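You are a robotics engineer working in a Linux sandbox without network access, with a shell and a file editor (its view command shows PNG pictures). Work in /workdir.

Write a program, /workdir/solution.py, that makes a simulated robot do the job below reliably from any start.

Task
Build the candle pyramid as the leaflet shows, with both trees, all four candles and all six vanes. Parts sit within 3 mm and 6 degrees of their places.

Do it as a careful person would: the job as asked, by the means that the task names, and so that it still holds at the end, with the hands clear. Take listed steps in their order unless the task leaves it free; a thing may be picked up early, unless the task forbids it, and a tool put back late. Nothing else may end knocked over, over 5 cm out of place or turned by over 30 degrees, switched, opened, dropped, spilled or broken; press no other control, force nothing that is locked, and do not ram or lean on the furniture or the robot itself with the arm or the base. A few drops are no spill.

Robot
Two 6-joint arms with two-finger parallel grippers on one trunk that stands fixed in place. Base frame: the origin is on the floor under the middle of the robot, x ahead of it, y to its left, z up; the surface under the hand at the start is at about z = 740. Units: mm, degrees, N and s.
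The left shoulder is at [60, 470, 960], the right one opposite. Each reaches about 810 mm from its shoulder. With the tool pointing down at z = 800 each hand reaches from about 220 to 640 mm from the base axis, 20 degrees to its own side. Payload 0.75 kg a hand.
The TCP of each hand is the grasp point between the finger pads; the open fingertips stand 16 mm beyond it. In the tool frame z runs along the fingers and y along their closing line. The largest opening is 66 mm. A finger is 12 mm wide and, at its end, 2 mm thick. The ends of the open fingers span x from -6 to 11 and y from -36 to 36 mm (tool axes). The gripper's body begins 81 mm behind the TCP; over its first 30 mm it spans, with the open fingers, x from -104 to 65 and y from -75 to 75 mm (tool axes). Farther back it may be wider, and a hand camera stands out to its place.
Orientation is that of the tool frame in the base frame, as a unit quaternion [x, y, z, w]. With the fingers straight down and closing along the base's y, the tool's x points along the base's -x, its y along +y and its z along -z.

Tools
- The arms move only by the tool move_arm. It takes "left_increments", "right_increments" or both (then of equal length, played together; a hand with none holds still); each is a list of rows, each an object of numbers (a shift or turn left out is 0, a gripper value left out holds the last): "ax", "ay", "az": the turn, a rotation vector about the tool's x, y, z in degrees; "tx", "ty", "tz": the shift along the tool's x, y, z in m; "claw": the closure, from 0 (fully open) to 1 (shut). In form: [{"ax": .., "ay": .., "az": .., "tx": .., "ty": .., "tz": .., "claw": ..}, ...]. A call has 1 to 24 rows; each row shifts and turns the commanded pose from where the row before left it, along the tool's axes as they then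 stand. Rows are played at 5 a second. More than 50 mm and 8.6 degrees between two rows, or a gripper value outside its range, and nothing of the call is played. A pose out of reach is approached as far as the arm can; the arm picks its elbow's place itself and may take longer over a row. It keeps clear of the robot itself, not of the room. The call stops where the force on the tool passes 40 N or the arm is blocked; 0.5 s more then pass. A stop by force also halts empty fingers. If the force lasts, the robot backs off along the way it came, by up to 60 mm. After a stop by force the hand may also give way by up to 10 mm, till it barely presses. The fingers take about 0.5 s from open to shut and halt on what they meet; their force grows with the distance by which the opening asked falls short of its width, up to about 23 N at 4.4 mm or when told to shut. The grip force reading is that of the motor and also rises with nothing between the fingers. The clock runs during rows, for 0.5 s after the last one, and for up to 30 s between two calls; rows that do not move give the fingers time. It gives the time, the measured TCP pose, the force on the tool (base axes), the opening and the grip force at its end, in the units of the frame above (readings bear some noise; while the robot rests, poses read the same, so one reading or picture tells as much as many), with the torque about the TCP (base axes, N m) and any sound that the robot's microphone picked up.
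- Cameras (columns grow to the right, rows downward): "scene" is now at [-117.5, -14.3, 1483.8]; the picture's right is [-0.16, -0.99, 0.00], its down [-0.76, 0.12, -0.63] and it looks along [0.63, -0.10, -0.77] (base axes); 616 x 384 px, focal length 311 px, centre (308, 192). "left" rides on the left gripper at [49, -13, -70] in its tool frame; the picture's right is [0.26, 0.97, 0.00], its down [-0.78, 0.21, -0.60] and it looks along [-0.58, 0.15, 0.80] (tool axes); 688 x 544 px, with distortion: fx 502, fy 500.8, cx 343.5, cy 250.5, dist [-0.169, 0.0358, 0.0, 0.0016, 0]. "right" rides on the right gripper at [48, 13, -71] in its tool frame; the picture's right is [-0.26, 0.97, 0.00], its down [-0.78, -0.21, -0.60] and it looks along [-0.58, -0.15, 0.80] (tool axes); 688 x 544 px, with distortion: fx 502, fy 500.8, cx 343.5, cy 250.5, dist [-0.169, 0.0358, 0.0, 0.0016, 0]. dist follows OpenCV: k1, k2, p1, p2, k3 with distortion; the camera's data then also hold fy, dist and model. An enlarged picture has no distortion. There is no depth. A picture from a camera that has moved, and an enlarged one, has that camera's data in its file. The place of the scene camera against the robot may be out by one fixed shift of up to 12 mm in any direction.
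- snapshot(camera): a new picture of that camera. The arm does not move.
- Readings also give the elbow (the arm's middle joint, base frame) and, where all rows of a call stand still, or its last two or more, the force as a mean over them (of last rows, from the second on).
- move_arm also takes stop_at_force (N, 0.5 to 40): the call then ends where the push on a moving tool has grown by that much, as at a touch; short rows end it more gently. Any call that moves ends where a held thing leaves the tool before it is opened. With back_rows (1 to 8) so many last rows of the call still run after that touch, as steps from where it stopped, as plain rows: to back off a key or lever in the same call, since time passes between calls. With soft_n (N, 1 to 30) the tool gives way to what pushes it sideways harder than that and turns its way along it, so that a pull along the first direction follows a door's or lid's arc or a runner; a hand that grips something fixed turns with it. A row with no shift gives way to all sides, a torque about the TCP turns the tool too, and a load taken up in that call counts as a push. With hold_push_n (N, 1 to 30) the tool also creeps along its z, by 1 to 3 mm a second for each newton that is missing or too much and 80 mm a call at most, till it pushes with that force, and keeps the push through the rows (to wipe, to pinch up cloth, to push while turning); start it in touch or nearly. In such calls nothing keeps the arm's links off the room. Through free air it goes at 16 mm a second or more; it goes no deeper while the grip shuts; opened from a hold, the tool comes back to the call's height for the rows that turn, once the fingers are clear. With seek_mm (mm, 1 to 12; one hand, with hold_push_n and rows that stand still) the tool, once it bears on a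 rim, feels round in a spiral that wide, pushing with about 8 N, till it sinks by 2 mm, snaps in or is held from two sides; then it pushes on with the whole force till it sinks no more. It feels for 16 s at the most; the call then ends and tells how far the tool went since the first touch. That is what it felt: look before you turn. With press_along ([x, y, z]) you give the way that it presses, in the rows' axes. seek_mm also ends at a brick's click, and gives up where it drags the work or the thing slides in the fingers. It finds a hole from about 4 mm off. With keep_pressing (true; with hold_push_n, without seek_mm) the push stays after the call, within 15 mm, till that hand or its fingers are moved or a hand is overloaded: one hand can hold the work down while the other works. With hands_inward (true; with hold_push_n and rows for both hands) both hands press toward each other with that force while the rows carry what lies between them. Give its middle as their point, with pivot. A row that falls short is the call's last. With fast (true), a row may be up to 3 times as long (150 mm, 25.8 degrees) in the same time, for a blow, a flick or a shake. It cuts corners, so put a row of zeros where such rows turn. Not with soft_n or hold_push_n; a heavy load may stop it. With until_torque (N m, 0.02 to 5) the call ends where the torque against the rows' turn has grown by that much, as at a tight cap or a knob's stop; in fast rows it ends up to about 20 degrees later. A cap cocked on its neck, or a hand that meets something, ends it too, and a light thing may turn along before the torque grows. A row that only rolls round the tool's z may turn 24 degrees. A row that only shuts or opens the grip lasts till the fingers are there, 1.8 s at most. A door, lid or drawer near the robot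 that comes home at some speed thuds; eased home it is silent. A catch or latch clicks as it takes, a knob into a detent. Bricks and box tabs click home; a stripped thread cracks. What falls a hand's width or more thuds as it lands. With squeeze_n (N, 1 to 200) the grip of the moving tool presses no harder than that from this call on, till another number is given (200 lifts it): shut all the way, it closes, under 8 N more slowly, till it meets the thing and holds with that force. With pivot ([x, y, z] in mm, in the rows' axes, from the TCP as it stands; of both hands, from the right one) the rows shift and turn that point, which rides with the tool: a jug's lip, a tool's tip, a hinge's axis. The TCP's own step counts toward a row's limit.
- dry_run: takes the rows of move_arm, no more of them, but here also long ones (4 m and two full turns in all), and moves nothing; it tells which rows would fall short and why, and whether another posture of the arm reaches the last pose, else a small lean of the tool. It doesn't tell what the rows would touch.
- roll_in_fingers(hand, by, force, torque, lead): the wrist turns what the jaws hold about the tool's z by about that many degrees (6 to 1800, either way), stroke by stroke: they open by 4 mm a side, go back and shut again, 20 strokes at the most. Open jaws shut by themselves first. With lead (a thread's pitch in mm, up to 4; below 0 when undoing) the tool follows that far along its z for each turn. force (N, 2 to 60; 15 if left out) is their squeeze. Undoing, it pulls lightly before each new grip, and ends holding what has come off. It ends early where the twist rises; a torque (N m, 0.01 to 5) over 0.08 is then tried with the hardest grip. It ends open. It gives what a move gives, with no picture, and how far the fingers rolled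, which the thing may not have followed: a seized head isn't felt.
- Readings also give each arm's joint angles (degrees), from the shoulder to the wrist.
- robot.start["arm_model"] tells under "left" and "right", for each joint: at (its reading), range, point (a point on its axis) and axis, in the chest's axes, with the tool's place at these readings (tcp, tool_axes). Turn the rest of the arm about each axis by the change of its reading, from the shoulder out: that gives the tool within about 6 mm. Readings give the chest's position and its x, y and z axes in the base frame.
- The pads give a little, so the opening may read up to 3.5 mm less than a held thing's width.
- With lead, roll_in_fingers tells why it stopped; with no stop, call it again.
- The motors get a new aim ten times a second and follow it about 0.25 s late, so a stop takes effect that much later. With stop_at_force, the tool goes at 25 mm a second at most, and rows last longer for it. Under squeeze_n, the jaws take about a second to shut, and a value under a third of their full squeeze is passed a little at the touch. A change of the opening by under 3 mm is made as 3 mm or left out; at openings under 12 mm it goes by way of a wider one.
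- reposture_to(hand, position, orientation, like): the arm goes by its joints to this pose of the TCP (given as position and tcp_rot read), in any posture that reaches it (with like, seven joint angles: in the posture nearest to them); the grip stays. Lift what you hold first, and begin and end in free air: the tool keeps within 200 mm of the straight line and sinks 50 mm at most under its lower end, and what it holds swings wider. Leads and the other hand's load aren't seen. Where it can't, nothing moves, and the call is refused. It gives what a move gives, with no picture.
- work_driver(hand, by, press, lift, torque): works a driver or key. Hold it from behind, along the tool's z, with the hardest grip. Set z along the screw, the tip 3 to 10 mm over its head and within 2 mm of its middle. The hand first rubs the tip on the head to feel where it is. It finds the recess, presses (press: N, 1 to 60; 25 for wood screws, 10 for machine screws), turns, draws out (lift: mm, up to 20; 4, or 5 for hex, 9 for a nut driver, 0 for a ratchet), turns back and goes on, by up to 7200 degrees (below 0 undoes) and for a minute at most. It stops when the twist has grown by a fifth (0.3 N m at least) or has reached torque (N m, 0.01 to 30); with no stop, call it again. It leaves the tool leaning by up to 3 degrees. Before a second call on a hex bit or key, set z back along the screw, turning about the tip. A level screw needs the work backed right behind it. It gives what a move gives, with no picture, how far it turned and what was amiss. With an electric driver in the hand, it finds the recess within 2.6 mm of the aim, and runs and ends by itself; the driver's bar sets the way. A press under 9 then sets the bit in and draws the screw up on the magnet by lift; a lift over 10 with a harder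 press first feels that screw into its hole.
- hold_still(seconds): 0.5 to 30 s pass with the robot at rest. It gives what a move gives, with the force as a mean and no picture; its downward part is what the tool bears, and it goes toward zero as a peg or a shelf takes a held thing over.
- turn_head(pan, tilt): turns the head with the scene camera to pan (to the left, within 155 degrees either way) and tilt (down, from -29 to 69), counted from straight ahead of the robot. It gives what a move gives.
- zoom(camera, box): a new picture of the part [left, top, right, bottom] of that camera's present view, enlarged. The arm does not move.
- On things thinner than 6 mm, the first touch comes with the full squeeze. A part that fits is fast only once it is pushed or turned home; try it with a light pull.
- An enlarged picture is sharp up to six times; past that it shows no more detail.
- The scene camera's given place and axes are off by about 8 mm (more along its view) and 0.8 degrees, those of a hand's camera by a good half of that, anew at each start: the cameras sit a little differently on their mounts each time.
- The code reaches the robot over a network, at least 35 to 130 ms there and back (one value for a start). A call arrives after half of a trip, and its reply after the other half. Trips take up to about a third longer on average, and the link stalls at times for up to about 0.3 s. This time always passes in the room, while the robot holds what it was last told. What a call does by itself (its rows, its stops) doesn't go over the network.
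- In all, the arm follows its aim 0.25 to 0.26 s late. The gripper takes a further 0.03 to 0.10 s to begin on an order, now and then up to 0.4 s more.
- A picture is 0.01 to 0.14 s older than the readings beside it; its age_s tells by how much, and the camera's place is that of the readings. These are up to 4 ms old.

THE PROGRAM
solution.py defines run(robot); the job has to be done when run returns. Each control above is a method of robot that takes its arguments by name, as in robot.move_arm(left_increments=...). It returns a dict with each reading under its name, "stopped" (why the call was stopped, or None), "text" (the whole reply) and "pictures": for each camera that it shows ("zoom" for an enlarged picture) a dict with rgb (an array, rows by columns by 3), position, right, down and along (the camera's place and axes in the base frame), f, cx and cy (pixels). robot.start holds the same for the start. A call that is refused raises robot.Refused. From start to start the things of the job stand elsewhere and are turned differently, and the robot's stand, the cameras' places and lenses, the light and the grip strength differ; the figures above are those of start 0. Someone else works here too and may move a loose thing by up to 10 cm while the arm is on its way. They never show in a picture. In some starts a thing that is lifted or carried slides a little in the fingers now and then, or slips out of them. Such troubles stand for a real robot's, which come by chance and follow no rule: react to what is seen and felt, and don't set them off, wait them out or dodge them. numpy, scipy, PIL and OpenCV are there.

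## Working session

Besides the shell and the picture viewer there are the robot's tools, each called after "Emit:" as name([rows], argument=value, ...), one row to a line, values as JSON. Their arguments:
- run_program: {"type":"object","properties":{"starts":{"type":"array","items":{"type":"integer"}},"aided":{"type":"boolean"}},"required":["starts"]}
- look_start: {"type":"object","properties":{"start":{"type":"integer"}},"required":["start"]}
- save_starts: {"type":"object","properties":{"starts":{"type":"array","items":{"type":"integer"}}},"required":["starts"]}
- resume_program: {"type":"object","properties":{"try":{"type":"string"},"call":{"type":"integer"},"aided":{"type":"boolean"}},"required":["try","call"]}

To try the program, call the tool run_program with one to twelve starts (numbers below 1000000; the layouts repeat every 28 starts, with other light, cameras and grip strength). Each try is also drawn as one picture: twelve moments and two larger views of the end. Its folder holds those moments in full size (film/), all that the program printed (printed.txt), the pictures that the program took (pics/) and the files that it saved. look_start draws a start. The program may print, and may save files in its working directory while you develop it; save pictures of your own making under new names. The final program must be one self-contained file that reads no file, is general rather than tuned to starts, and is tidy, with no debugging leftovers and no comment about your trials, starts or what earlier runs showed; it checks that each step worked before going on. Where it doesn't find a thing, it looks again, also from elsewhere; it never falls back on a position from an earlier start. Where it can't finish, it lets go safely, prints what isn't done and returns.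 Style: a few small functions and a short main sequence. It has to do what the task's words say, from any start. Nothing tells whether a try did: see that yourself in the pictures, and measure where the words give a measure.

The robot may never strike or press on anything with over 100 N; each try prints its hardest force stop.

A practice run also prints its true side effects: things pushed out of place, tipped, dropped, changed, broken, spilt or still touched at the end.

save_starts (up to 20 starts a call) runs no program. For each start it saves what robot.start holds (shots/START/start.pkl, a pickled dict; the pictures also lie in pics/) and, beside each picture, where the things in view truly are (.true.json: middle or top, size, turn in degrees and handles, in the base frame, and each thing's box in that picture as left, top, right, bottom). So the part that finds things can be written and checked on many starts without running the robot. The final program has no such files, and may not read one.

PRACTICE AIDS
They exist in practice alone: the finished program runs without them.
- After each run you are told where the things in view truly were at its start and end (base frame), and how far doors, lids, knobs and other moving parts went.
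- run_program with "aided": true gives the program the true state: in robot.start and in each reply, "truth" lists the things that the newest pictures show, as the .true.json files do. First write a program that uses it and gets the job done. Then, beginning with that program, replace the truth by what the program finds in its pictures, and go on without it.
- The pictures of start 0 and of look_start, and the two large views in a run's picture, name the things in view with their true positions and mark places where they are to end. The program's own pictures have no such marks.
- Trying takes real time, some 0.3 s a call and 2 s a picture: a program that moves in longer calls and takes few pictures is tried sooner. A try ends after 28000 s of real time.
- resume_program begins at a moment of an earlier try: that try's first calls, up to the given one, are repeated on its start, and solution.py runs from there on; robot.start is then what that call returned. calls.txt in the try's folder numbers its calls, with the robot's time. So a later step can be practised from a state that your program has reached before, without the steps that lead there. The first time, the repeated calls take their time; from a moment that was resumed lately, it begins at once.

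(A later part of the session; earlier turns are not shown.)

```bash
cd /workdir && cat src/d_vision.py
```

```text
# ---------------------------------------------------------------- pictures

def tones(rgb):
    """Brightness and two colour ratios, as logarithms."""
    r, g, b = np.log(np.moveaxis(rgb, -1, 0) + 4.0)
    return np.stack([(r + g + b) / 3, r - g, b - g], -1)


def colour_table():
    """For each tone of a fine grid, the chance that it belongs to each material."""
    tone = DIMMEST + TONE_STEP * np.moveaxis(np.indices(TONE_COUNT), 0, -1).reshape(-1, 3)
    density = np.zeros((len(tone), len(MATERIALS)))
    for material, mean, width, trend in COLOURS:
        away = tone - mean
        away[:, 1:] -= away[:, :1] * trend
        density[:, material] += (1 + np.sum((away / width) ** 2, 1) / 8) ** -5.5 / np.prod(width)
    return (density / (density.sum(1, keepdims=True) + 0.5)).astype(np.float32)


DIMMEST, TONE_STEP, TONE_COUNT = np.float32([2.2, -1.1, -1.3]), np.float32([0.08, 0.025, 0.025]), (44, 116, 66)
CHANCES = colour_table()


def colour_index(rgb):
    level = np.clip((tones(rgb) - DIMMEST) / TONE_STEP + 0.5, 0, np.float32(TONE_COUNT) - 1).astype(np.int32)
    return (level[..., 0] * TONE_COUNT[1] + level[..., 1]) * TONE_COUNT[2] + level[..., 2]


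def camera_pose(shot):
    pose = shift(*shot["position"])
    pose[:3, :3] = Rotation.from_matrix(np.c_[shot["right"], shot["down"], shot["along"]]).as_matrix()
    return pose


class Picture:
    """A picture without distortion and colour cast, taken by the camera whose frame is given."""

    def __init__(self, shot, camera, gain=1.0, grippers=()):
        self.camera, self.f, self.middle = camera, shot["f"], np.array([shot["cx"], shot["cy"]], float)
        self.grippers = list(grippers)
        rgb = shot["rgb"].astype(np.float32)
        if "dist" in shot:
            lens = np.array([[self.f, 0, shot["cx"]], [0, shot["fy"], shot["cy"]], [0, 0, 1]])
            self.middle = self.middle + 40
            ideal = np.array([[self.f, 0, self.middle[0]], [0, self.f, self.middle[1]], [0, 0, 1]])
            size = rgb.shape[1] + 80, rgb.shape[0] + 80
            maps = cv2.initUndistortRectifyMap(lens, np.array(shot["dist"], float), None, ideal, size, cv2.CV_32FC1)
            rgb = cv2.remap(rgb, *maps, cv2.INTER_LINEAR, borderValue=(20, 20, 20))
        else:
            self.middle = self.middle - 0.5
        self.rgb = cv2.GaussianBlur(rgb * np.float32(gain), (0, 0), 0.6)
        self.size = np.array(rgb.shape[1::-1])

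    def project(self, points):
        seen = carry(inverse(self.camera.pose), points)
        return self.middle + self.f * seen[..., :2] / np.maximum(seen[..., 2:], 1.0)

    def rays(self, pixels):
        flat = (np.asarray(pixels, float) - self.middle) / self.f
        return unit(np.concatenate([flat, np.ones(flat.shape[:-1] + (1,))], -1)) @ self.camera.pose[:3, :3].T

    def on_level(self, pixels, height):
        """Where the sight lines of some pixels meet a level plane."""
        eye, rays = self.camera.position, self.rays(pixels)
        return eye + rays * (height - eye[2]) / rays[..., 2:]

    def shows(self, pixels, margin=3):
        return np.all((pixels >= margin) & (pixels < self.size - 1 - margin), -1)

    def sample(self, pixels):
        pixels = pixels.astype(np.float32)
        return cv2.remap(self.rgb, pixels[..., 0], pixels[..., 1], cv2.INTER_LINEAR, borderValue=(20, 20, 20))

    def chances(self):
        return CHANCES[colour_index(self.rgb)]

    def scale(self, point):
        """Pixels to the mm at a point."""
        return self.f / max(np.linalg.norm(point - self.camera.position), 30.0)


def step_down(chance, dark):
    """How much a chance falls at each place along lines, unless it is the robot that follows."""
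    fall = np.maximum(chance[:, :-6], chance[:, 1:-5]) - np.minimum(chance[:, 5:-1], chance[:, 6:])
    return np.maximum(fall, 0) * (1 - np.maximum(dark[:, 5:-1], dark[:, 6:]))


class Outline:
    """Points on the outline of a body that nothing hides in a picture."""

    def __init__(self, picture, body, scene, most=260):
        self.picture, self.body = picture, body
        eye, pose = picture.camera.position, body.pose
        self.spacing = max(3.5 / picture.scale(body.centre), 12 * body.radius / most)
        edges = [solid.edges(carry(inverse(pose), eye), self.spacing) for solid in body.solids]
        solid = np.repeat(np.arange(len(edges)), [len(e) for e in edges])
        edges = np.vstack(edges)
        points = carry(pose, edges[:, :3])
        pixels = picture.project(points)
        shown = picture.shows(pixels) & ((points - eye) @ picture.camera.pose[:3, 2] > 15)
        edges, solid, points, pixels = edges[shown], solid[shown], points[shown], pixels[shown]
        along = unit(picture.project(points + 0.01 * edges[:, 3:6] @ pose[:3, :3].T) - pixels)
        outward = picture.project(points + 0.01 * edges[:, 6:] @ pose[:3, :3].T) - pixels
        normals = along[:, ::-1] * [1, -1]
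        normals *= np.where(np.sum(normals * outward, 1) < 0, -1, 1)[:, None]
        bodies = [body] + [other for other in scene + picture.grippers if other is not body]
        probes = np.vstack([pixels - 0.7 * normals, pixels + 2.0 * normals])
        depth, material, number = (a.reshape(2, -1) for a in cast(bodies, eye, picture.rays(probes)))
        slack = 1.0 + 8.0 / picture.scale(body.centre)
        clear = (number[0] == solid) & (depth[1] > np.linalg.norm(points - eye, axis=1) - slack)
        clear &= material[0] != material[1]
        self.points, self.normals, self.solid = edges[clear, :3], normals[clear], solid[clear]
        self.inner, self.outer = material[0][clear], material[1][clear]

    def pixels(self):
        return self.picture.project(carry(self.body.pose, self.points))

    def measure(self, width):
        """Looks across the outline, within width pixels, for the step from the body's colour to another."""
        pixels, count = self.pixels(), len(self.points)
        self.found, self.weight, self.hidden = pixels, np.zeros(count), np.zeros(count, bool)
        if not count:
            return
        steps = np.arange(-int(width) - 3, int(width) + 4)
        line = pixels[:, None] + steps[:, None] * self.normals[:, None]
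        side = self.normals[:, None, ::-1] * [1, -1]
        rgb = sum(self.picture.sample(line + k * side) for k in (-1, 0, 1)) / 3
        index, row = colour_index(rgb), np.arange(count)
        own, dark = CHANCES[index, self.inner[:, None]], CHANCES[index, ROBOT]
        dark = dark * ((self.inner < ROBOT) & (self.outer != ROBOT))[:, None]
        shade = 1 - rgb[..., 0] / (rgb[..., 0].max(1, keepdims=True) + 1)
        own = np.where(self.inner[:, None] == HOLE, np.minimum(2.5 * shade, 1), own)
        slope = np.linalg.norm(rgb[:, 2:] - rgb[:, :-2], axis=2)
        before, here, after = slope[:, 1:-3], slope[:, 2:-2], slope[:, 3:-1]
        behind = CHANCES[index, self.outer[:, None]] * (self.outer < ROBOT)[:, None]
        score = np.maximum(step_down(own, dark), 0.6 * step_down(behind[:, ::-1], dark[:, ::-1])[:, ::-1])
        score = score * here / (here + 8) * (here >= before) * (here > after)
        peak = np.argmax(score * np.exp(-(steps[3:-3] / (width + 1.0)) ** 2), 1)
        a, b, c = before[row, peak], here[row, peak], after[row, peak]
        distance = steps[3:-3][peak] + np.clip(0.5 * (a - c) / np.minimum(a - 2 * b + c, -1e-6), -0.5, 0.5)
        self.found = pixels + distance[:, None] * self.normals
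        self.weight = np.where(score[row, peak] > 0.15, score[row, peak], 0)
        self.hidden = dark[:, len(steps) // 2 - 2:len(steps) // 2 + 4].max(1) > 0.6

    def misses(self):
        return np.sum((self.found - self.pixels()) * self.normals, 1)

    def gradient(self, frame):
        """How the outline moves across itself, in pixels, for a nudge of the frame."""
        sign = self.body.rides_on(frame) - self.picture.camera.rides_on(frame)
        if not sign:
            return np.zeros((len(self.points), 6))
        camera, points = self.picture.camera.pose, carry(self.body.pose, self.points)
        seen = carry(inverse(camera), points)
        pull = np.c_[self.normals, -np.sum(self.normals * seen[:, :2], 1) / seen[:, 2]]
        pull = (pull * self.picture.f / seen[:, 2:]) @ camera[:3, :3].T
        return sign * np.c_[pull, np.radians(np.cross(points - frame.position, pull))]


# ---------------------------------------------------------------- fitting

def line_up(picture, outlines, reach, roll):
    """The turn of the camera that best lays the outlines on the picture's colours, and how well they then lie."""
    pixels = np.vstack([o.pixels() for o in outlines])
    normals = np.vstack([o.normals for o in outlines])
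    inner = np.concatenate([o.inner for o in outlines])
    if len(pixels) < 10:
        return np.zeros(6), 0.0
    shrink = max(1, int(reach / 14))
    chances = cv2.blur(picture.chances(), (shrink + 1, shrink + 1))[::shrink, ::shrink]
    span = int(reach / shrink) + 1
    chances = np.pad(chances, ((2 * span + 8,) * 2, (2 * span + 8,) * 2, (0, 0)))
    pick = np.linspace(0, len(pixels) - 1, min(len(pixels), 500)).astype(int)
    pixels, normals, inner = pixels[pick], normals[pick], inner[pick]
    middle, window = pixels.mean(0), np.arange(-span, span + 1)
    stride = np.degrees(1.5 * shrink / (pixels.std(0).max() + 1))
    top = -np.inf, None, None
    for angle in np.arange(-int(roll / stride), int(roll / stride) + 1) * stride:
        turned = ((pixels - middle) @ turn("z", angle)[:2, :2].T + middle) / shrink + 2 * span + 8
        score = 0.0
        for side in (1, -1):
            spot = np.rint(turned - side * 1.6 * normals).astype(int)
            u, v = np.clip(spot, span, np.array(chances.shape[1::-1]) - span - 1).T
            score = score + side * chances[v[:, None, None] + window[:, None], u[:, None, None] + window,
                                           inner[:, None, None]].mean(0)
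        score = score - 0.02 * (window[:, None] ** 2 + window ** 2) / span ** 2
        v, u = np.unravel_index(score.argmax(), score.shape)
        if score[v, u] > top[0]:
            top = score[v, u], angle, np.array([window[u], window[v]]) * shrink
    score, angle, slide = top
    moved = (pixels - middle) @ turn("z", angle)[:2, :2].T + middle + slide
    spin = Rotation.align_vectors(picture.rays(pixels), picture.rays(moved))[0]
    return np.r_[0, 0, 0, spin.as_rotvec(degrees=True)], score


def spread(shifts, turns):
    """The covariance of a pose from its standard deviations."""
    return np.diag(np.r_[np.ones(3) * shifts, np.ones(3) * turns] ** 2)


class Loose:
    """A frame that a fit may move, held to where it was expected by its covariance."""

    def __init__(self, frame, covariance):
        self.frame, self.home, self.covariance = frame, frame.local, covariance

    def strain(self):
        frame = self.frame
        return offset(frame.pose, self.home if frame.parent is None else frame.parent.pose @ self.home)

    def slopes(self, outline):
        return outline.gradient(self.frame)

    def move(self, step):
        self.frame.pose = nudged(self.frame.pose, step)


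def fit(pictures, bodies, scene, unknowns, widths=(8, 4, 2)):
    """Moves the unknowns till the bodies' outlines lie on the pictures' edges, and gives the outlines."""
    stiffness = block_diag(*(np.linalg.inv(unknown.covariance) for unknown in unknowns))
    ends = np.cumsum([len(unknown.covariance) for unknown in unknowns])
    for width in widths:
        outlines = [Outline(p, b, scene) for p in pictures for b in bodies if in_view(p, b)]
        outlines = [outline for outline in outlines if len(outline.points)]
        for outline in outlines:
            outline.measure(width)
        for _ in range(3):
            normal, push = stiffness.copy(), -stiffness @ np.concatenate([u.strain() for u in unknowns])
            for outline in outlines:
                miss, slopes = outline.misses(), np.hstack([u.slopes(outline) for u in unknowns])
                blur = np.hypot(0.5, 0.12 * outline.picture.scale(outline.body.centre))
                weight = outline.weight / (1 + (miss / max(0.35 * width, blur)) ** 2) ** 2
                weight = weight / (blur ** 2 * (2 + outline.weight.sum() / 30))
                normal += slopes.T @ (weight[:, None] * slopes)
                push += slopes.T @ (weight * miss)
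            for unknown, step in zip(unknowns, np.split(np.linalg.solve(normal, push), ends[:-1])):
                unknown.move(step)
    for unknown, variances in zip(unknowns, np.split(np.diag(np.linalg.inv(normal)), ends[:-1])):
        unknown.doubt = np.sqrt(variances)
    return outlines


def in_view(picture, body):
    seen = carry(inverse(picture.camera.pose), body.centre)
    margin = body.radius * 1.5 * picture.f / max(seen[2], 1.0)
    return seen[2] > -body.radius and (seen[2] < 1.5 * body.radius or picture.shows(picture.project(body.centre), -margin))


def agreement(outlines, body=None):
    """The share of the outline, where the robot doesn't hide it, that lies on an edge; and that many points."""
    hits = total = 0
    for outline in outlines:
        if body in (None, outline.body):
            limit = np.hypot(1.1, 0.3 * outline.picture.scale(outline.body.centre))
            close = (outline.weight > 0) & (np.abs(outline.misses()) < limit)
            hits, total = hits + close.sum(), total + (close | ~outline.hidden).sum()
    return hits / max(total, 1), hits


# ---------------------------------------------------------------- searching

def silhouette(picture, solids, pose, shrink):
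    """The polygon and material of each solid in a shrunken picture, the farthest first."""
    found = []
    for solid in (solid for solid in solids if solid.material != HOLE):
        points = carry(pose, solid.corners)
        pixels = np.clip((picture.project(points) + 0.5) / shrink - 0.5, -4000, 4000)
        found.append((np.linalg.norm(points.mean(0) - picture.camera.position) - points[:, 2].max(),
                      cv2.convexHull(pixels.astype(np.float32))[:, 0], solid.material))
    return [(polygon, material) for _, polygon, material in sorted(found, key=lambda entry: -entry[0])]


def paint(canvas, polygons, origin=0):
    for polygon, material in polygons:
        cv2.fillConvexPoly(canvas, np.rint((polygon - origin) * 8).astype(np.int32), material + 1, shift=3)
    return canvas


class Search:
    """Finds bodies in a picture by how well their silhouettes cover colour that nothing known explains."""

    def __init__(self, picture, scene, shrink, region=None):
        self.picture, self.shrink = picture, shrink
        self.grounds = [body for body in scene if body.solids[0].material in (BOARD, BASE)]
        width, height = picture.size // shrink
        rgb = cv2.resize(picture.rgb[:height * shrink, :width * shrink], (width, height), interpolation=cv2.INTER_AREA)
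        chances = CHANCES[colour_index(rgb)]
        self.evidence = (2 * chances - 1) * (1 - 0.7 * chances[..., ROBOT, None])
        if region is not None:
            pixels = shrink * (np.indices((width, height)).T[::4, ::4] + 2)
            inside = (inset(region, picture.on_level(pixels, TABLE)) > 0) & (picture.rays(pixels)[..., 2] < 0)
            self.evidence *= inside.repeat(4, 0).repeat(4, 1)[:height, :width, None]
        for body in scene:
            self.explain(body)

    def explain(self, body):
        """Takes the weight off the pixels that a known body covers, unless things may lie on it there."""
        solids = [solid for solid in body.solids if solid.material not in (BOARD, BASE)]
        if in_view(self.picture, body):
            polygons = silhouette(self.picture, solids, body.pose, self.shrink)
            covered = cv2.dilate(paint(np.zeros(self.evidence.shape[:2], np.uint8), polygons), np.ones((3, 3))) > 0
            self.evidence[covered] = np.minimum(self.evidence[covered], 0) * 0.3

    def seeds(self, material, size, count):
        """Points on the table, or on what stands there, around which there is much of a material."""
        sigma = size * self.picture.f / self.shrink / (1.3 * (self.picture.camera.position[2] - TABLE))
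        mass = cv2.GaussianBlur(np.maximum(self.evidence[..., material], 0), (0, 0), sigma)
        peaks = (mass >= cv2.dilate(mass, np.ones((int(sigma) * 2 + 1,) * 2))) & (mass > 0.08)
        pixels = np.argwhere(peaks)[np.argsort(-mass[peaks])[:count], ::-1] * self.shrink + self.shrink / 2
        eye, rays = self.picture.camera.position, self.picture.rays(pixels.reshape(-1, 2))
        return eye + rays * cast(self.grounds, eye, rays)[0][:, None]

    def match(self, body, pose, reach):
        """The area that the body explains when slid level by up to reach to its best place, and its pose there."""
        centre = carry(pose, body.middle)
        polygons, scale = silhouette(self.picture, body.solids, pose, self.shrink), self.picture.scale(centre) / self.shrink
        corners, span = np.vstack([polygon for polygon, _ in polygons]), int(np.ceil(reach * scale))
        low, high = np.floor(corners.min(0)).astype(int), np.ceil(corners.max(0)).astype(int) + 1
        if (high - low).max() > 700:
            return 0.0, pose
        labels, score = paint(np.zeros((high - low)[::-1], np.uint8), polygons, low), 0.0
        for material in {material for _, material in polygons}:
            window = cut_out(self.evidence[..., material], low - span, high + span)
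            score = score + cv2.matchTemplate(window, np.float32(labels == material + 1), cv2.TM_CCORR)
        v, u = np.unravel_index(score.argmax(), score.shape)
        moved = self.picture.on_level(self.picture.project(centre) + self.shrink * (np.array([u, v]) - span), centre[2])
        return score[v, u] / scale ** 2, shift(*(moved - centre)) @ pose

    def polish(self, body, pose, axes):
        """Turns a pose step by step about some of the body's axes, while the match gets better."""
        found, middle = self.match(body, pose, 6), shift(*body.middle)
        for step in (10, 5, 5, 2.5):
            for axis, way in itertools.product(axes, (step, -step)):
                found = best([found, self.match(body, found[1] @ middle @ turn(axis, way) @ inverse(middle), 5)])
        return found

    def poses(self, body, turns, seed, reach, count):
        """The best poses that differ clearly, out of some turns of a body that rests near a seed."""
        tried = []
        for pose in turns:
            centre = carry(pose, body.middle)
            level = seed[2] + centre[2] - carry(pose, body.corners)[:, 2].min()
            there = self.picture.on_level(self.picture.project(seed), level)
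            tried.append(self.match(body, shift(*(there - centre)) @ pose, reach))
        kept = []
        for score, pose in sorted(tried, key=lambda entry: -entry[0]):
            if len(kept) < count and all(apart(body, pose, other) > 14 for _, other in kept):
                kept.append(self.match(body, self.match(body, pose, reach)[1], reach / 3))
        return kept


def cut_out(image, low, high):
    """A window of an image, with a slight doubt where it reaches beyond."""
    window = np.full((high - low)[::-1], -0.1, np.float32)
    a, b = np.clip([low, high], 0, image.shape[::-1])
    if (b > a).all():
        window[a[1] - low[1]:b[1] - low[1], a[0] - low[0]:b[0] - low[0]] = image[a[1]:b[1], a[0]:b[0]]
    return window


def apart(body, one, two):
    """How far the shape of a body at one pose lies from that at another."""
    return cKDTree(carry(two, body.corners)).query(carry(one, body.corners))[0].max()
```

```bash
cd /workdir && cat src/h_world.py src/i_find.py
```

```text
# ---------------------------------------------------------------- the world as the cameras see it

TABLE_COLOUR = np.array([68.0, 104.0, 95.0])
FLAT = spread([8, 8, 0.6], [0.15, 0.15, 3])
FACING = turn("z", np.arange(-120, -59, 4))
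LANDMARKS = "base", "rack", "tray", "candle", "post", "shaft"


def table_gain(rgb):
    """What a camera's colours must be multiplied by so that the table has its true colour, if it is in view."""
    pixels = rgb[::3, ::3].reshape(-1, 3).astype(float)
    light, red, blue = tones(pixels).T
    table = (light > 3.9) & (red < -0.2) & (red > -0.75) & (blue < 0.12) & (blue > -0.35)
    return TABLE_COLOUR / np.median(pixels[table], 0) if table.mean() > 0.06 else None


class World:
    """The robot and all that it knows of the things on the table."""

    def __init__(self, robot):
        self.robot, reply = robot, robot.turn_head(pan=0, tilt=50)
        self.arms = [Arm(robot, side, reply, self.shoot(side)) for side in SIDES]
        self.arms[0].other, self.arms[1].other = self.arms[::-1]
        self.view = self.shoot("scene")
        self.head = Frame(camera_pose(self.view))
        self.gains = {name: [] for name in ("scene", *SIDES)}
        self.trunk, self.things, self.top = Body("trunk", SHAPES["trunk"], np.eye(4)), [], None
        for arm in self.arms:
            arm.follow([arm.joints - [0, 10, 0, 0, 0, 0], arm.rest])

    def shoot(self, camera):
        return self.robot.snapshot(camera=camera)["pictures"][camera]

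    def add(self, name, pose, parent=None):
        self.things.append(Body(name, SHAPES[name], pose, parent))
        return self.things[-1]

    def all(self, *names):
        return [thing for thing in self.things if thing.name in names]

    def loose(self, *names):
        return [part for part in self.all(*names) if part.seat is None and all(part is not arm.load for arm in self.arms)]

    def one(self, name):
        return self.all(name)[0]

    def fixed(self, *left_out):
        return [thing for thing in self.things if thing not in left_out] + [self.trunk]

    def obstacles(self, arm):
        return self.fixed(arm.load) + arm.other.stance.bodies

    def develop(self, name, shot, camera, wide=True):
        gain = table_gain(shot["rgb"]) if wide and len(self.gains[name]) < 9 else None
        self.gains[name] += [] if gain is None else [gain]
        return Picture(shot, camera, np.median(self.gains[name] or [np.ones(3)], 0),
                       [body for arm in self.arms for body in (arm.stance.gripper if name == arm.side else arm.stance.bodies)])

    def hand_picture(self, arm):
        return self.develop(arm.side, self.shoot(arm.side), arm.stance.camera)

    def zoom(self, middle, f):
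        """An enlarged shot of the scene camera round a direction, given as its slopes."""
        size = np.array(self.view["rgb"].shape[1::-1])
        half = size / 2 * max(self.view["f"] / f, 1 / 6)
        centre = np.clip(np.array([self.view["cx"], self.view["cy"]]) + self.view["f"] * np.array(middle), half, size - half)
        return self.robot.zoom(camera="scene", box=np.rint([*centre - half, *centre + half]).astype(int).tolist())["pictures"]["zoom"]

    def scene_picture(self, point, height):
        """A picture of the scene camera that shows so many mm round a point."""
        seen = carry(inverse(self.head.pose), point)
        shot = self.zoom(seen[:2] / seen[2], len(self.view["rgb"]) * np.linalg.norm(seen) / height)
        return self.develop("scene", shot, Frame(inverse(camera_pose(self.view)) @ camera_pose(shot), self.head), False)

    def survey(self):
        """A sharp picture of the whole table, put together from enlarged ones."""
        def lens(f, cx, cy, **_):
            return np.array([[f, 0, cx - 0.5], [0, f, cy - 0.5], [0, 0, 1]])

        whole = dict(f=1100.0, cx=1090.0, cy=370.0, rgb=np.zeros((720, 2180, 3), np.uint8))
        tiles = [self.zoom((u, v), 1250) for u in (-0.7, -0.235, 0.235, 0.7) for v in (-0.16, 0.13)]
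        for shot in [self.shoot("scene"), *tiles]:
            warp = lens(**shot) @ (inverse(camera_pose(shot)) @ camera_pose(self.view))[:3, :3] @ np.linalg.inv(lens(**whole))
            cv2.warpPerspective(shot["rgb"], warp, (2180, 720), whole["rgb"], cv2.INTER_LINEAR | cv2.WARP_INVERSE_MAP,
                                cv2.BORDER_TRANSPARENT)
        return self.develop("scene", whole, self.head)

    def travel(self, arm, joints, margin=25.0):
        balls = hand_balls(arm.opening)
        if arm.load is not None:
            balls = np.vstack([balls, body_balls(arm.load, arm.load.local)])
        path = route(arm, arm.joints, joints, balls, self.obstacles(arm), margin)
        arm.stance.drift = np.zeros(6)
        arm.follow(path, stride=42.0 if arm.load is None else 28.0)

    def park(self, arm):
        if np.abs(arm.rest - arm.joints).max() > 6:
            self.travel(arm, arm.rest)


def table_top(picture):
    """The outline of the table."""
    table = cv2.morphologyEx(np.uint8(picture.chances()[..., FLOOR] > 0.5), cv2.MORPH_OPEN, np.ones((7, 7)))
    contour = max(cv2.findContours(table, cv2.RETR_EXTERNAL, cv2.CHAIN_APPROX_SIMPLE)[0], key=cv2.contourArea)
    return ConvexHull(picture.on_level(cv2.convexHull(contour)[:, 0], TABLE)[:, :2]).equations


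def find_fixture(world, search, name, turns):
    """Finds one of the large things that stand flat on the table."""
    body = Body(name, SHAPES[name], np.eye(4))
    found = []
    for seed in search.seeds(body.solids[0].material, 45, 3):
        found += search.poses(body, turns, np.r_[seed[:2], TABLE], 150, 1)
    if not found:
        raise Trouble(f"the {name} is not in sight")
    return found


def set_down(world, picture, name, pose):
    body = world.add(name, pose)
    return agreement(fit([picture], [body], world.things, [Loose(body, FLAT)], (14, 8, 4, 2)))[0]


def find_fixtures(world, picture):
    """Finds the base, the leaflet and the two boards, with the parts that stand in the rack's holders."""
    world.top = table_top(picture)
    search = Search(picture, [], 3, world.top)
    for name, turns in (("base", turn("z", np.arange(0, 180, 4))), ("leaflet", FACING)):
        set_down(world, picture, name, best(find_fixture(world, search, name, turns))[1])
        search.explain(world.things[-1])
    boards = [(score, pose, name) for name in ("rack", "tray") for score, pose in find_fixture(world, search, name, FACING)]
    pairs = [(a, b) for a in boards for b in boards
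             if a[2] == "rack" and b[2] == "tray" and np.linalg.norm(a[1][:3, 3] - b[1][:3, 3]) > 240]
    if not pairs:
        raise Trouble("the boards are not in sight")
    for _, pose, name in max(pairs, key=lambda pair: pair[0][0] + pair[1][0]):
        set_down(world, picture, name, pose)
    rack, = world.all("rack")
    for name, holders in (("candle", CANDLE_HOLDERS), ("post", POST_HOLDERS), ("shaft", [SHAFT_HOLDER])):
        for at in holders:
            world.add(name, shift(*at, 8.0), rack).sure = True


def absorb_view(world, calibration):
    """Takes a picture with a hand whose place is still in doubt, and improves the arm's calibration with it."""
    arm, first, landmarks = calibration.arm, len(calibration.stances) < 3, world.all(*LANDMARKS)
    picture, stance = world.hand_picture(arm), arm.stance
    outlines = [Outline(picture, body, world.things) for body in landmarks if in_view(picture, body)]
    stance.camera.pose = nudged(stance.camera.pose, line_up(picture, outlines, *((75, 7) if first else (30, 2)))[0])
    loose = Loose(stance.camera, spread(15, 3))
    share, count = agreement(fit([picture], landmarks, world.things, [loose], (12, 8, 4, 2)))
    if share > 0.45 and count > 60:
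        calibration.add(stance, stance.camera.pose, np.r_[1.5, 1.5, 1.5, 0.25, 0.25, 0.25] + loose.doubt)
        return [picture]
    stance.update()
    return []


def look_around(world, calibration):
    """Looks at the base and the nearer board from many sides."""
    arm, (base,), pictures, used = calibration.arm, world.all("base"), [], [calibration.arm.joints]
    board = min(world.all("rack", "tray"), key=lambda body: np.linalg.norm(body.centre - arm.true.shoulder[:3, 3]))
    between = (base.centre + board.centre) / 2
    for point in [base.centre, between, base.centre, board.centre, between] * 3:
        choices = viewpoints(arm, point, 330, world.obstacles(arm), 70 if len(pictures) < 3 else 45)
        if len(choices) and len(pictures) < 9:
            novelty = np.linalg.norm((choices[:, None] - used) * [1, 1.5, 1.5, 1, 1, 0.5], axis=2).min(1)
            used.append(choices[np.argmax(novelty)])
            world.travel(arm, used[-1], 45)
            pictures += absorb_view(world, calibration)
    world.park(arm)
    if len(pictures) < 4:
        raise Trouble(f"the {arm.side} camera does not see the base")
    return pictures


def reconcile(world, calibrations, pictures):
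    """Fits both arms, the scene camera and the fixtures to all pictures, trusting the arms' model more and more."""
    drifts = []
    for calibration in calibrations:
        for stance, (camera, _) in calibration.stances.items():
            drifts.append(Drift(stance, None))
            drifts[-1].move(offset(camera @ inverse(stance.camera.local), stance.pose))
    unknowns = [*calibrations, *drifts, Loose(world.head, spread(12, 1)),
                *(Loose(body, FLAT) for body in world.all("base", "rack", "tray"))]
    for looseness, width in ((4, 18), (4, 10), (1.5, 6), (0.6, 4), (0.25, 3), (0.25, 2)):
        for drift in drifts:
            drift.covariance = spread(looseness, looseness / 5)
        outlines = fit(pictures, world.all(*LANDMARKS), world.things, unknowns, [width])
    return agreement(outlines)[0]


def calibrate(world, survey):
    """Learns where the hands and the cameras truly are."""
    calibrations = [Calibration(arm) for arm in world.arms]
    return reconcile(world, calibrations, [survey] + [p for each in calibrations for p in look_around(world, each)])


# ---------------------------------------------------------------- finding loose parts

COUNTS = {name: len(seats) for name, (_, seats, _) in STEPS.items()}
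# For each part: its telling material, the size of that patch, and the least area in mm2 that it must explain.
LOOKS = {"turntable": (WHITE, 25, 1500), "hub": (WOOD, 14, 700), "beam": (RED, 12, 900), "tree": (GREEN, 8, 200),
         "vane": (PALE, 12, 450), "candle": (RED, 7, 150), "post": (WOOD, 9, 400), "shaft": (PALE, 7, 300)}
# Turns of a part that change its silhouette only a little.
LOOKALIKES = {"turntable": turn("z", np.arange(12, 180, 12)), "hub": turn("z", np.arange(10, 60, 10)),
              "beam": shift(z=6) @ turn("x", [-40, -20, 20, 40]) @ shift(z=-6),
              "vane": shift(z=6.6) @ turn("x", [-30, 30, 180]) @ shift(z=-6.6)}


def attitudes(name):
    """Turns that cover the ways in which a part may stand or lie."""
    if name == "vane":
        return chain(turn("z", np.arange(0, 360, 12)), turn("y", [-22, 0, 22]), turn("x", np.arange(13, 360, 30)))
    if name == "beam":
        return chain(turn("z", np.arange(0, 180, 5)), turn("x", [0, 45, 90, 135]))
    return np.r_[turn("y", [0, 180]), chain(turn("z", np.arange(0, 360, 12)), turn("y", [15, 50, 90, 115]))]


def guesses(search, body, seeds, count):
    """Likely poses of a body near some seeds, with the area that each explains."""
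    axes = "xyz" if body.name in ("vane", "beam") else "xy"
    return [search.polish(body, pose, axes) for seed in seeds
            for _, pose in search.poses(body, attitudes(body.name), seed, 0.7 * body.radius, count)]


def find_parts(world, picture, name, count):
    """Adds up to so many parts of a kind to the world, where the picture shows something unexplained."""
    if not count:
        return []
    material, size, least = LOOKS[name]
    search, body = Search(picture, world.things + picture.grippers, 2, world.top), Body(name, SHAPES[name], np.eye(4))
    found, poses = [], []
    for _ in range(2):
        if len(found) < count:
            poses += [pose for _, pose in guesses(search, body, search.seeds(material, size, count - len(found) + 3), 2)]
        while poses and len(found) < count:
            area, pose = best(search.match(body, pose, 4) for pose in poses)
            if area < least:
                break
            found.append(world.add(name, pose))
            search.explain(found[-1])
    return found


def triangulate(searches, body, pose, reach):
    """The pose shifted to where the sight lines of its best matches in several pictures meet."""
    centre = carry(pose, body.middle)
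    normal, push = 0.01 * np.eye(3), np.zeros(3)
    for search in searches:
        area, matched = search.match(body, pose, reach)
        if area > LOOKS[body.name][2] / 3:
            there = carry(matched, body.middle)
            sight = unit(there - search.picture.camera.position)
            across = np.eye(3) - np.outer(sight, sight)
            normal, push = normal + across, push + across @ (there - centre)
    return shift(*np.linalg.solve(normal, push)) @ pose


def merit(searches, body, outlines):
    """How well a body explains the pictures, by the area that it covers and the edges that it follows."""
    total = sum(search.match(body, body.pose, 0)[0] for search in searches) / 8
    for outline in outlines:
        share, hits = agreement([outline])
        total += outline.spacing * (hits - 0.5 * (hits / share - hits if hits else np.sum(~outline.hidden)))
    return total


def searches_for(world, part, pictures):
    others = [thing for thing in world.things if thing is not part]
    return [Search(p, others + p.grippers, max(1, round(p.scale(part.centre) * 1.4))) for p in pictures if in_view(p, part)]


def try_pose(world, part, pose, searches, looseness):
    """Fits a part to the pictures from one pose on; gives the merit, the share of agreeing edges and the pose."""
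    part.pose = pose
    outlines = fit([search.picture for search in searches], [part], world.things, [Loose(part, looseness)], (8, 5, 3, 2))
    return merit(searches, part, outlines), agreement(outlines)[0], part.pose


def identify(world, part, pictures):
    """Finds the pose of a part that lies about where it was thought to, whichever way up; gives how sure that is."""
    searches, poses = searches_for(world, part, pictures), [part.pose]
    for search in searches:
        eye = search.picture.camera.position
        ray = unit(part.centre - eye)[None]
        poses += [pose for _, pose in guesses(search, part, eye + ray * cast(search.grounds, eye, ray)[0], 4)]
    poses = [triangulate(searches, part, triangulate(searches, part, pose, 25), 8) for pose in poses]
    tried = [try_pose(world, part, pose, searches, spread(8, 12)) for pose in poses]
    tried += [try_pose(world, part, best(tried)[2] @ twist, searches, spread(8, 12)) for twist in LOOKALIKES.get(part.name, ())]
    score, share, part.pose = best(tried)
    rival = max((other for other, _, pose in tried if apart(part, pose, part.pose) > 12), default=0)
    print(f"   identify {part.name} share {share:.2f} merit {score:.0f}/{rival:.0f} at {part.centre.round(1)} tilt {angle_between(part.pose[:3, 2], UP):.0f}")  #D
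    return share * (0.8 if rival > 0.93 * score else 1)
```

```bash
cd /workdir && cat src/j_plan.py src/k_look.py
```

```text
# ---------------------------------------------------------------- choosing grips

STANDOFF, LIFT, HOVER, PASSING = 50.0, 35.0, 18.0, 3.0
ROUND = turn("z", np.arange(0, 360, 15))
EITHER_WAY = turn("z", [0, 180])


def round_grips(height, leans, bearings=0, depths=0):
    """Grips across a round section, with the hand leaning from its axis."""
    return chain(turn("z", bearings), shift(z=height), turn("y", 180 - np.array(leans)), shift(z=depths), EITHER_WAY)


def flat_grips(places, tips, leans):
    """Grips on two faces, with the fingertips at some height along the z of each place."""
    leans = np.array(leans)
    heights = tips + 15.5 * np.cos(np.radians(leans)) + 2.5 * np.abs(np.sin(np.radians(leans)))
    return chain(places, shift(z=heights) @ turn("y", 180 - leans), EITHER_WAY)


def grip_families(name):
    """The turns that leave a part the same, and its grips as poses of the hand, width and drawback."""
    leans, steep = np.arange(0, 121, 15), np.arange(-60, 61, 15)
    if name == "turntable":
        rims = chain(turn("z", np.arange(0, 180, 30)), shift(52, 0, 3) @ turn("y", 90) @ turn("z", 90))
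        return EITHER_WAY, [(round_grips(37, leans[:6], np.arange(0, 180, 15)), 22, 0),
                            (flat_grips(rims, -22, [-30, 0, 30]), 6, 1)]
    if name == "hub":
        rims = chain(turn("z", [0, 30]), shift(29, 0, 12.5) @ turn("y", 90) @ turn("z", 90))
        return ROUND[::4], [(round_grips(41.5, leans[:3], [0, 15, 30, 45]), 17.8, 0),
                            (round_grips(38.5, leans[3:6], [0, 15, 30, 45]), 17.8, 0),
                            (flat_grips(rims, -17, [-30, 0, 30]), 25, 1), (round_grips(6, [135, 160, 180], [0, 30]), 58, 2)]
    if name == "beam":
        return chain(EITHER_WAY, shift(z=6) @ turn("x", [0, 180]) @ shift(z=-6)), [
            (flat_grips(shift(x), tips, steep), 25.6, x / 100 + tips / 8) for x in (0, 25, 50, 74) for tips in (0, 3, 5.5)]
    if name == "vane":
        blade = shift(z=6.6) @ turn("x", 28 + 90)
        return np.eye(4)[None], [
            *((flat_grips(shift(x, 0, 6.6) @ turn("x", [roll, roll + 180]), tips, steep), width, 0.6 + tips / 12)
              for roll, width in ((0, 11.8), (90, 13.2)) for x in (4, 11, 19) for tips in (-7, -3.5, -1)),
            *((chain(blade @ shift(80), turn("y", np.arange(150, 391, 20)), shift(z=-depth), EITHER_WAY), 2.7, depth / 30)
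              for depth in (2, 14))]
    sections = {"tree": [(18, 28, 0), (47, 18, 1.5), (6, 20, 1)],
                "candle": [(10, 13.8, 0.2), (24, 13.8, 0.2), (42, 13.8, 0), (56, 13.8, 0.1)],
                "post": [(10.5, 19.4, 0.3), (88, 19.4, 0)],
                "shaft": [(35, 12, 0.2), (65, 12, 0.1), (96, 12, 0), (114, 8, 0.4)]}
    return ROUND, [(round_grips(height, angles, 0, depth), width, drawback + (depth / 12) ** 2)
                   for height, width, drawback in sections[name]
                   for angles, depth in ((leans, 0), (leans[:5], -6), (leans[3:], -11.5))]


def crowding(room, least):
    """The cost of coming so near to something."""
    return np.where(room > least, 2.5 * np.maximum(1 - (room - least) / 8, 0) ** 3, np.inf)


@functools.cache
class Grips:
    """All ways to hold a kind of part, as poses of the hand in the part's frame."""

    def __init__(self, name):
        self.symmetries, families = grip_families(name)
        poses = np.vstack([family[0] for family in families])
        widths, drawbacks = (np.concatenate([np.full(len(f[0]), f[k], float) for f in families]) for k in (1, 2))
        part, back = [Body(name, SHAPES[name], np.eye(4))], shift(z=-np.arange(0, 50, 8.0))[:, None]
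        fits = gaps(part, poses, hand_balls(widths), 2, -np.inf) > -0.4
        fits &= gaps(part, poses @ back, hand_balls(widths + 8), 3, -np.inf).min(0) > 1.5
        slant = angle_between(carry(poses, [(49, 0, -70)])[:, 0] - part[0].middle, UP)
        drawbacks += 1.5 * np.maximum(1 - slant / 36, 0) * (name in ("tree", "candle", "post", "shaft"))
        self.poses, self.widths, self.drawbacks = poses[fits], widths[fits], drawbacks[fits]
        self.turned = self.symmetries[:, None] @ self.poses

    def passing_from(self, grip, width):
        """For each turn and grip, the cost of taking the part so from a hand that holds it."""
        takers = inverse(grip) @ self.turned
        cost = np.where(takers[..., 2, 2] < 0.5, PASSING + 2 * np.maximum(takers[..., 2, 2], 0) + self.drawbacks, np.inf)
        cost[np.linalg.norm(takers[..., :3, 3], axis=-1) < 18] = np.inf
        ok = np.isfinite(cost)
        balls = hand_balls(np.broadcast_to(self.widths + 12, ok.shape)[ok])
        room = gaps(gripper_bodies(width + 10), takers[ok], balls, 30, -np.inf)
        cost[ok] += crowding(room / 2.5, 1.5)
        return cost

    def passing(self):
        return np.array([self.passing_from(grip, width).min(0) for grip, width in zip(self.poses, self.widths)])


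def glare(arm, hands):
    """The cost of a hand's camera looking up into the light."""
    return np.maximum(hands[..., 2, :3] @ arm.mount[:3, 2] + 0.5, 0)


def station(arm, hands, widths, rise, obstacles, extra=0.0):
    """The cost of gripping or letting go at each pose of the hand, and the best opening for it.

    Of the poses that differ only in their first index, the dearer ones are not checked and are given up.
    """
    stops = np.stack([hands, hands @ shift(z=-18), hands @ shift(z=-STANDOFF), shift(z=rise / 2) @ hands, shift(z=rise) @ hands])
    joints = arm.true.joints_for(stops)
    least, widths = 2 * awkwardness(joints).max(0) + 3 * glare(arm, hands) + extra, np.broadcast_to(widths, hands.shape[:-2])
    costs, openings, ranks = np.full(least.shape, np.inf), np.zeros(least.shape), least.argsort(0).argsort(0)
    for batch in range(14):
        for margin, drawback in ((16, 0), (8, 0.7)):
            due = (ranks >= 2 ** batch - 1) & (ranks < 2 ** (batch + 1) - 1) & (least + drawback < costs.min(0) - 0.05)
            if due.any():
                opening = np.minimum(widths[due] + margin, WIDEST)
                cost = least[due] + drawback + crowding(room_at(arm, joints[:, due], hand_balls(opening), obstacles, 9).min(0), 0.8)
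                openings[due], costs[due] = np.where(cost < costs[due], opening, openings[due]), np.minimum(cost, costs[due])
    return costs, openings


def placing(world, arm, part, seats, grips, widths):
    """For each seat and turn of the part, and each grip, the cost of setting it in and the opening to let go with."""
    hands = chain([seat.pose for seat in seats], Grips(part.name).symmetries)[:, None] @ grips
    eyes, feet = (inverse(hands) @ world.head.pose)[..., :3, 3], inverse(grips)[..., :3, 3]
    hidden = screened(gripper_bodies(WIDEST)[:1], feet, eyes)
    leverage = np.sum(grips[..., :2, 3] ** 2, -1) / 36 ** 2
    return station(arm, hands, widths, STEPS[part.name][2] + HOVER, world.fixed(part), 0.6 * hidden + leverage)


def onward_costs(world, part, seats):
    """For each arm and grip, the cost of getting the part into a seat: directly, then with ever more passes."""
    grips = Grips(part.name)
    costs = {arm: placing(world, arm, part, seats, grips.poses, grips.widths)[0].min(0) for arm in world.arms}
    while True:
        yield costs
        costs = {arm: np.minimum(costs[arm], (grips.passing + costs[arm.other]).min(1)) for arm in world.arms}


def pick_plan(world, parts, seats):
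    """The cheapest way to pick up one of some parts: its cost, the part, the arm, the grip, its width, the opening."""
    grips, plans = Grips(parts[0].name), []
    for passes, onward in zip(range(3), onward_costs(world, parts[0], seats)):
        for part, arm in itertools.product(parts, world.arms):
            turned = grips.turned.reshape(-1, 4, 4)
            widths, extra = (np.resize(values, len(turned)) for values in (grips.widths, grips.drawbacks + onward[arm]))
            cost, openings = station(arm, part.pose @ turned, widths, LIFT, world.fixed(part), extra)
            k = cost.argmin()
            plans.append((cost[k], part, arm, turned[k], widths[k], openings[k]))
        if cheapest(plans)[0] < PASSING * (passes + 1):
            break
    return cheapest(plans)


def place_plan(world, arm, seats):
    """The cheapest way to set the held part in: its cost, the seat, the part's turn in it and the opening."""
    cost, openings = placing(world, arm, arm.load, seats, inverse(arm.load.local), arm.opening + 1.5)
    k, turns = cost.argmin(), Grips(arm.load.name).symmetries
    return cost[k, 0], seats[k // len(turns)], turns[k % len(turns)], openings[k, 0]


def meetings(world, giver):
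    """Poses of a hand for passing its part on, well over the table and the things on it, with the cost of each."""
    places = shift(*np.meshgrid([300, 360, 420, 480], [-240, -160, -80, 0, 80, 160, 240], TABLE + np.array([130, 200, 270])))
    hands = places.reshape(-1, 1, 4, 4) @ np.eye(4)[None].repeat(500, 0)
    hands[..., :3, :3] = Rotation.random(hands[..., 0, 0].size, 0).as_matrix().reshape(hands[..., :3, :3].shape)
    joints = giver.true.joints_for(np.stack([hands, hands @ shift(z=-STANDOFF)]))
    cost = awkwardness(joints).max(0) + np.abs(joints[0] - giver.joints).mean(-1) / 150 + glare(giver, hands)
    hands, joints, cost = hands[cost < 1.2], joints[:, cost < 1.2], cost[cost < 1.2]
    under = carry(hands, giver.load.local[:3, 3])[:, 0]
    cost += (under[:, 2] - TABLE) / 400 + np.maximum(1 - inset(world.top, under) / 120, 0)
    cost += np.maximum(1 - np.linalg.norm((under - world.one("base").position)[:, :2], axis=1) / 200, 0)
    return hands, joints, cost


def clear_meeting(world, giver, mine, theirs, opening):
    """Whether both arms have room at these joint angles."""
    held = np.vstack([hand_balls(giver.opening + 16), body_balls(giver.load, giver.load.local)])
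    bodies = Stance(giver, mine[0] - giver.errors, giver.opening).bodies
    return (room_at(giver, mine, held, world.fixed(giver.load), 35).min() >= 35
            and room_at(giver.other, theirs, hand_balls(opening), world.fixed(giver.load), 35).min() >= 35
            and room_at(giver.other, theirs, hand_balls(opening), bodies[3:], 35).min() >= 35)


def pass_plan(world, giver, onward, limit):
    """The cheapest way under a limit to pass the held part on: its cost, the giver's joints, the new grip, its width."""
    part, taker, grips, plans = giver.load, giver.other, Grips(giver.load.name), []
    costs = grips.passing_from(inverse(part.local), giver.opening + 1.5) + onward[taker]
    choices = [np.unravel_index(k, costs.shape) for k in np.argsort(costs, None)[:25] if costs.flat[k] < limit]
    hands, mine, efforts = meetings(world, giver) if choices else [None] * 3
    for at in choices:
        grip, width = grips.turned[at], grips.widths[at[1]]
        theirs = taker.true.joints_for(hands @ part.local @ grip @ shift(z=[0, -STANDOFF])[:, None])
        cost = costs[at] + (efforts + awkwardness(theirs).max(0) + glare(taker, hands @ part.local @ grip)) / 2
        for k in np.argsort(cost)[:40]:
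            if cost[k] < min(limit, cheapest(plans)[0]) and clear_meeting(world, giver, mine[:, k], theirs[:, k], width + 14):
                plans.append((cost[k], mine[0, k], grip, width))
    return cheapest(plans)


# ---------------------------------------------------------------- looking closely

IN_FINGERS = spread([2.5, 0.5, 2.5], [1.2, 6, 1.2])
SLIPS = chain(shift(np.arange(-10, 11, 5)), shift(z=np.arange(-5, 21, 5)), turn("y", np.arange(-96, 97, 8)))
ON_CARRIER = spread([1, 1, 0.2], [0.4, 0.4, 4])


def zoom_on(world, part):
    return world.scene_picture(part.centre, 3.2 * part.radius + 60)


def look_at(world, point, distance, earlier=(), left_out=None):
    """A picture of a point by a free hand, from a side that the earlier pictures did not see."""
    sides, options = np.array([world.head.position] + [picture.camera.position for picture in earlier]) - point, []
    busy = [body for arm in world.arms if arm.load is not None for body in arm.stance.bodies]
    for arm in (arm for arm in world.arms if arm.load is None):
        joints = viewpoints(arm, point, distance, world.fixed() + busy, 55 if busy else 30)
        eyes = (arm.true.tool(joints) @ arm.mount)[:, :3, 3]
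        cost = awkwardness(joints) + np.abs(joints - arm.joints).mean(1) / 60 + np.linalg.norm(point - arm.true.shoulder[:3, 3]) / 150
        cost += 3 * screened(world.fixed(left_out) + busy, point, eyes)
        cost -= angle_between((eyes - point)[:, None], sides).min(1, initial=55) / 20
        options += [(cost.min(), arm, joints[cost.argmin()])] if len(cost) else []
    if not options:
        return []
    _, arm, joints = cheapest(options)
    if not busy:
        world.park(arm.other)
    world.travel(arm, joints)
    arm.open_to(WIDEST)
    return [world.hand_picture(arm)]


def locate(world, part):
    """Looks at a loose part from several sides till its pose is sure; gives the pictures."""
    pictures = [zoom_on(world, part)]
    for _ in range(3):
        if not part.sure:
            pictures += look_at(world, part.centre, 240, pictures, part)
            share = identify(world, part, pictures)
            part.sure = share > 0.72
            show(world, "locate_" + part.name, pictures, part)  #D
    if not part.sure and share < 0.45:
        world.things.remove(part)
        raise Trouble(f"the {part.name} is not where it seemed to be")
    return pictures


def take_stock(world):
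    """Looks the table over: follows the fixtures, forgets parts that are gone and finds those that are missing."""
    for arm in world.arms:
        world.park(arm)
    picture = world.survey()
    for body in world.all("base", "rack", "tray"):
        riders = [thing for thing in world.things if thing.rides_on(body)]
        if agreement(fit([picture], riders, world.things, [Loose(body, spread(0.01, 0.01))], [2]))[0] < 0.5:
            fit([picture], riders, world.things, [Loose(body, FLAT)], (30, 14, 8, 4, 2))
    for part in world.loose(*STEPS):
        area = Search(picture, world.fixed(part)[:-1], 2).match(part, part.pose, 2)[0]
        share = agreement(fit([picture], [part], world.things, [Loose(part, spread(0.01, 0.01))], [3]))[0]
        if area < LOOKS[part.name][2] / 2 and share < 0.4:
            world.things.remove(part)
            print(f"   gone {part.name} {area:.0f} {share:.2f} at {part.centre.round()}")  #D
    for name in LOOKS:
        for part in find_parts(world, picture, name, COUNTS[name] - len(world.all(name))):
            pass  #X
            print(f"   found {name} at {part.centre.round()} tilt {angle_between(part.pose[:3, 2], UP):.0f}")  #D


def hunt(world, name):
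    """Searches the table with the hands' cameras for a part that the scene camera does not find."""
    spots = [np.array([x, y, TABLE]) for x in (320, 480, 640) for y in (-600, -400, -200, 0, 200, 400, 600)]
    for spot in sorted(spots, key=lambda spot: np.linalg.norm(spot - world.one("base").position)):
        for picture in look_at(world, spot, 330) if inset(world.top, spot) > 0 else ():
            if find_parts(world, picture, name, 1):
                return
    raise Trouble(f"no {name} is in sight")


def in_fingers(arm, looseness):
    """The covariance of the held part's pose: it may slide and swivel between the pads."""
    spin = lever(arm.load.position - arm.stance.position) @ block_diag(*[arm.pose[:3, :3]] * 2)
    return looseness ** 2 * spin @ IN_FINGERS @ spin.T


def check_grip(world, arm, pictures, looseness=1.0):
    """Measures how the part sits in the fingers, searching more widely if it has slid."""
    part, before = arm.load, arm.load.local
    if arm.opening < arm.held_opening - 1.5 and arm.opening < 1.5:
        raise Trouble(f"the {part.name} has slipped out of the fingers")
    share = agreement(fit(pictures, [part], world.things, [Loose(part, in_fingers(arm, looseness))], (16, 9, 5, 3)))[0]
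    if share < 0.65:
        searches = searches_for(world, part, pictures)
        slid = sorted(arm.pose @ SLIPS @ before, key=lambda pose: -sum(search.match(part, pose, 0)[0] for search in searches))
        poses = [part.pose, arm.pose @ before, *slid[:5]]
        _, share, part.pose = best([try_pose(world, part, pose, searches, in_fingers(arm, 1)) for pose in poses])
    print(f"   in hand share {share:.2f} moved {offset(part.local @ inverse(before), np.eye(4)).round(1)} opening {arm.opening}")  #D
    show(world, "grip_" + part.name, pictures, part)  #D
    if share < 0.4:
        part.local = before
        raise Trouble(f"the {part.name} is not in the hand as it should be")


def follow_spin(world, carrier, pictures):
    """Finds how far the turntable or the hub has spun, with all that it carries."""
    riders, home, tried = [thing for thing in world.things if thing.rides_on(carrier)], carrier.pose, []
    for angle in (0, -8, 8, -16, 16, -24, 24) if carrier.name in ("turntable", "hub") else ():
        carrier.pose = home @ turn("z", angle)
        hits = agreement(fit(pictures, riders, world.things, [Loose(carrier, ON_CARRIER)], (12, 5)))[1]
        tried.append((hits - abs(angle) / 2, carrier.pose))
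        carrier.pose = best(tried)[1]


def close_views(world, arm, point):
    """Pictures of a point by a hand, the scene camera and the other hand if near, and the unknowns for their errors."""
    pictures = [world.hand_picture(arm), world.scene_picture(point, 230)]
    errors = [Drift(arm.stance, spread(0.8, 0.12)), Loose(pictures[1].camera, spread(0.01, 0.08))]
    x, y, z = carry(inverse(arm.other.stance.camera.pose), point)
    if 2.5 * np.hypot(x, y) < z < 300:
        return pictures + [world.hand_picture(arm.other)], errors + [Drift(arm.other.stance, spread(0.8, 0.12))]
    return pictures, errors


def aim(world, arm, seat):
    """Measures the held part against the thing that carries its seat."""
    part, carrier, before, was = arm.load, seat.parent, arm.load.local, seat.pose
    pictures, errors = close_views(world, arm, (part.centre + seat.position) / 2)
    looseness = 0.35 if len(pictures) < 3 else 1.0
    check_grip(world, arm, pictures, looseness)
    follow_spin(world, carrier, pictures)
    unknowns = [Loose(part, in_fingers(arm, looseness)), Loose(carrier, ON_CARRIER), *errors]
    fit(pictures, [part] + [thing for thing in world.things if thing.rides_on(world.one("base"))], world.things, unknowns, (12, 6, 3))
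    outlines = fit(pictures, [part, carrier] + world.all("post") * (part.name == "beam"), world.things, unknowns, (3, 2))
    show(world, "aim_" + part.name, pictures, part)  #D
    print(f"   aim share {agreement(outlines, part)[0]:.2f} carrier {agreement(outlines, carrier)[0]:.2f} in hand {offset(part.local @ inverse(before), np.eye(4)).round(1)} seat {offset(seat.pose, was).round(1)} drift {arm.stance.drift.round(1)}")  #D


def confirm(world, arm, part, seat):
    """Checks that a part which was let go of sits in its seat."""
    part.parent, part.local = seat.parent, seat.local
    pictures, errors = close_views(world, arm, part.centre)
    follow_spin(world, seat.parent, pictures)
    follow_spin(world, part, pictures)
    unknowns = [Loose(part, spread([1.5, 1.5, 3], [2, 2, 4])), Loose(seat.parent, ON_CARRIER), *errors]
    outlines = fit(pictures, [thing for thing in world.things if thing.rides_on(world.one("base"))], world.things, unknowns, (14, 7, 3, 2))
    share, off = agreement(outlines, part)[0], offset(part.pose, seat.pose)
    show(world, "seated_" + part.name, pictures, part)  #D
    print(f"   after release share {share:.2f} off seat {off.round(1)}")  #D
    if share < 0.5 or np.linalg.norm(off[:3]) > 2.5 or np.linalg.norm(off[3:5]) > 5:
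        part.ride_on(None)
        part.sure = False
        raise Trouble(f"the {part.name} does not sit in its place")
    part.seat = seat
```

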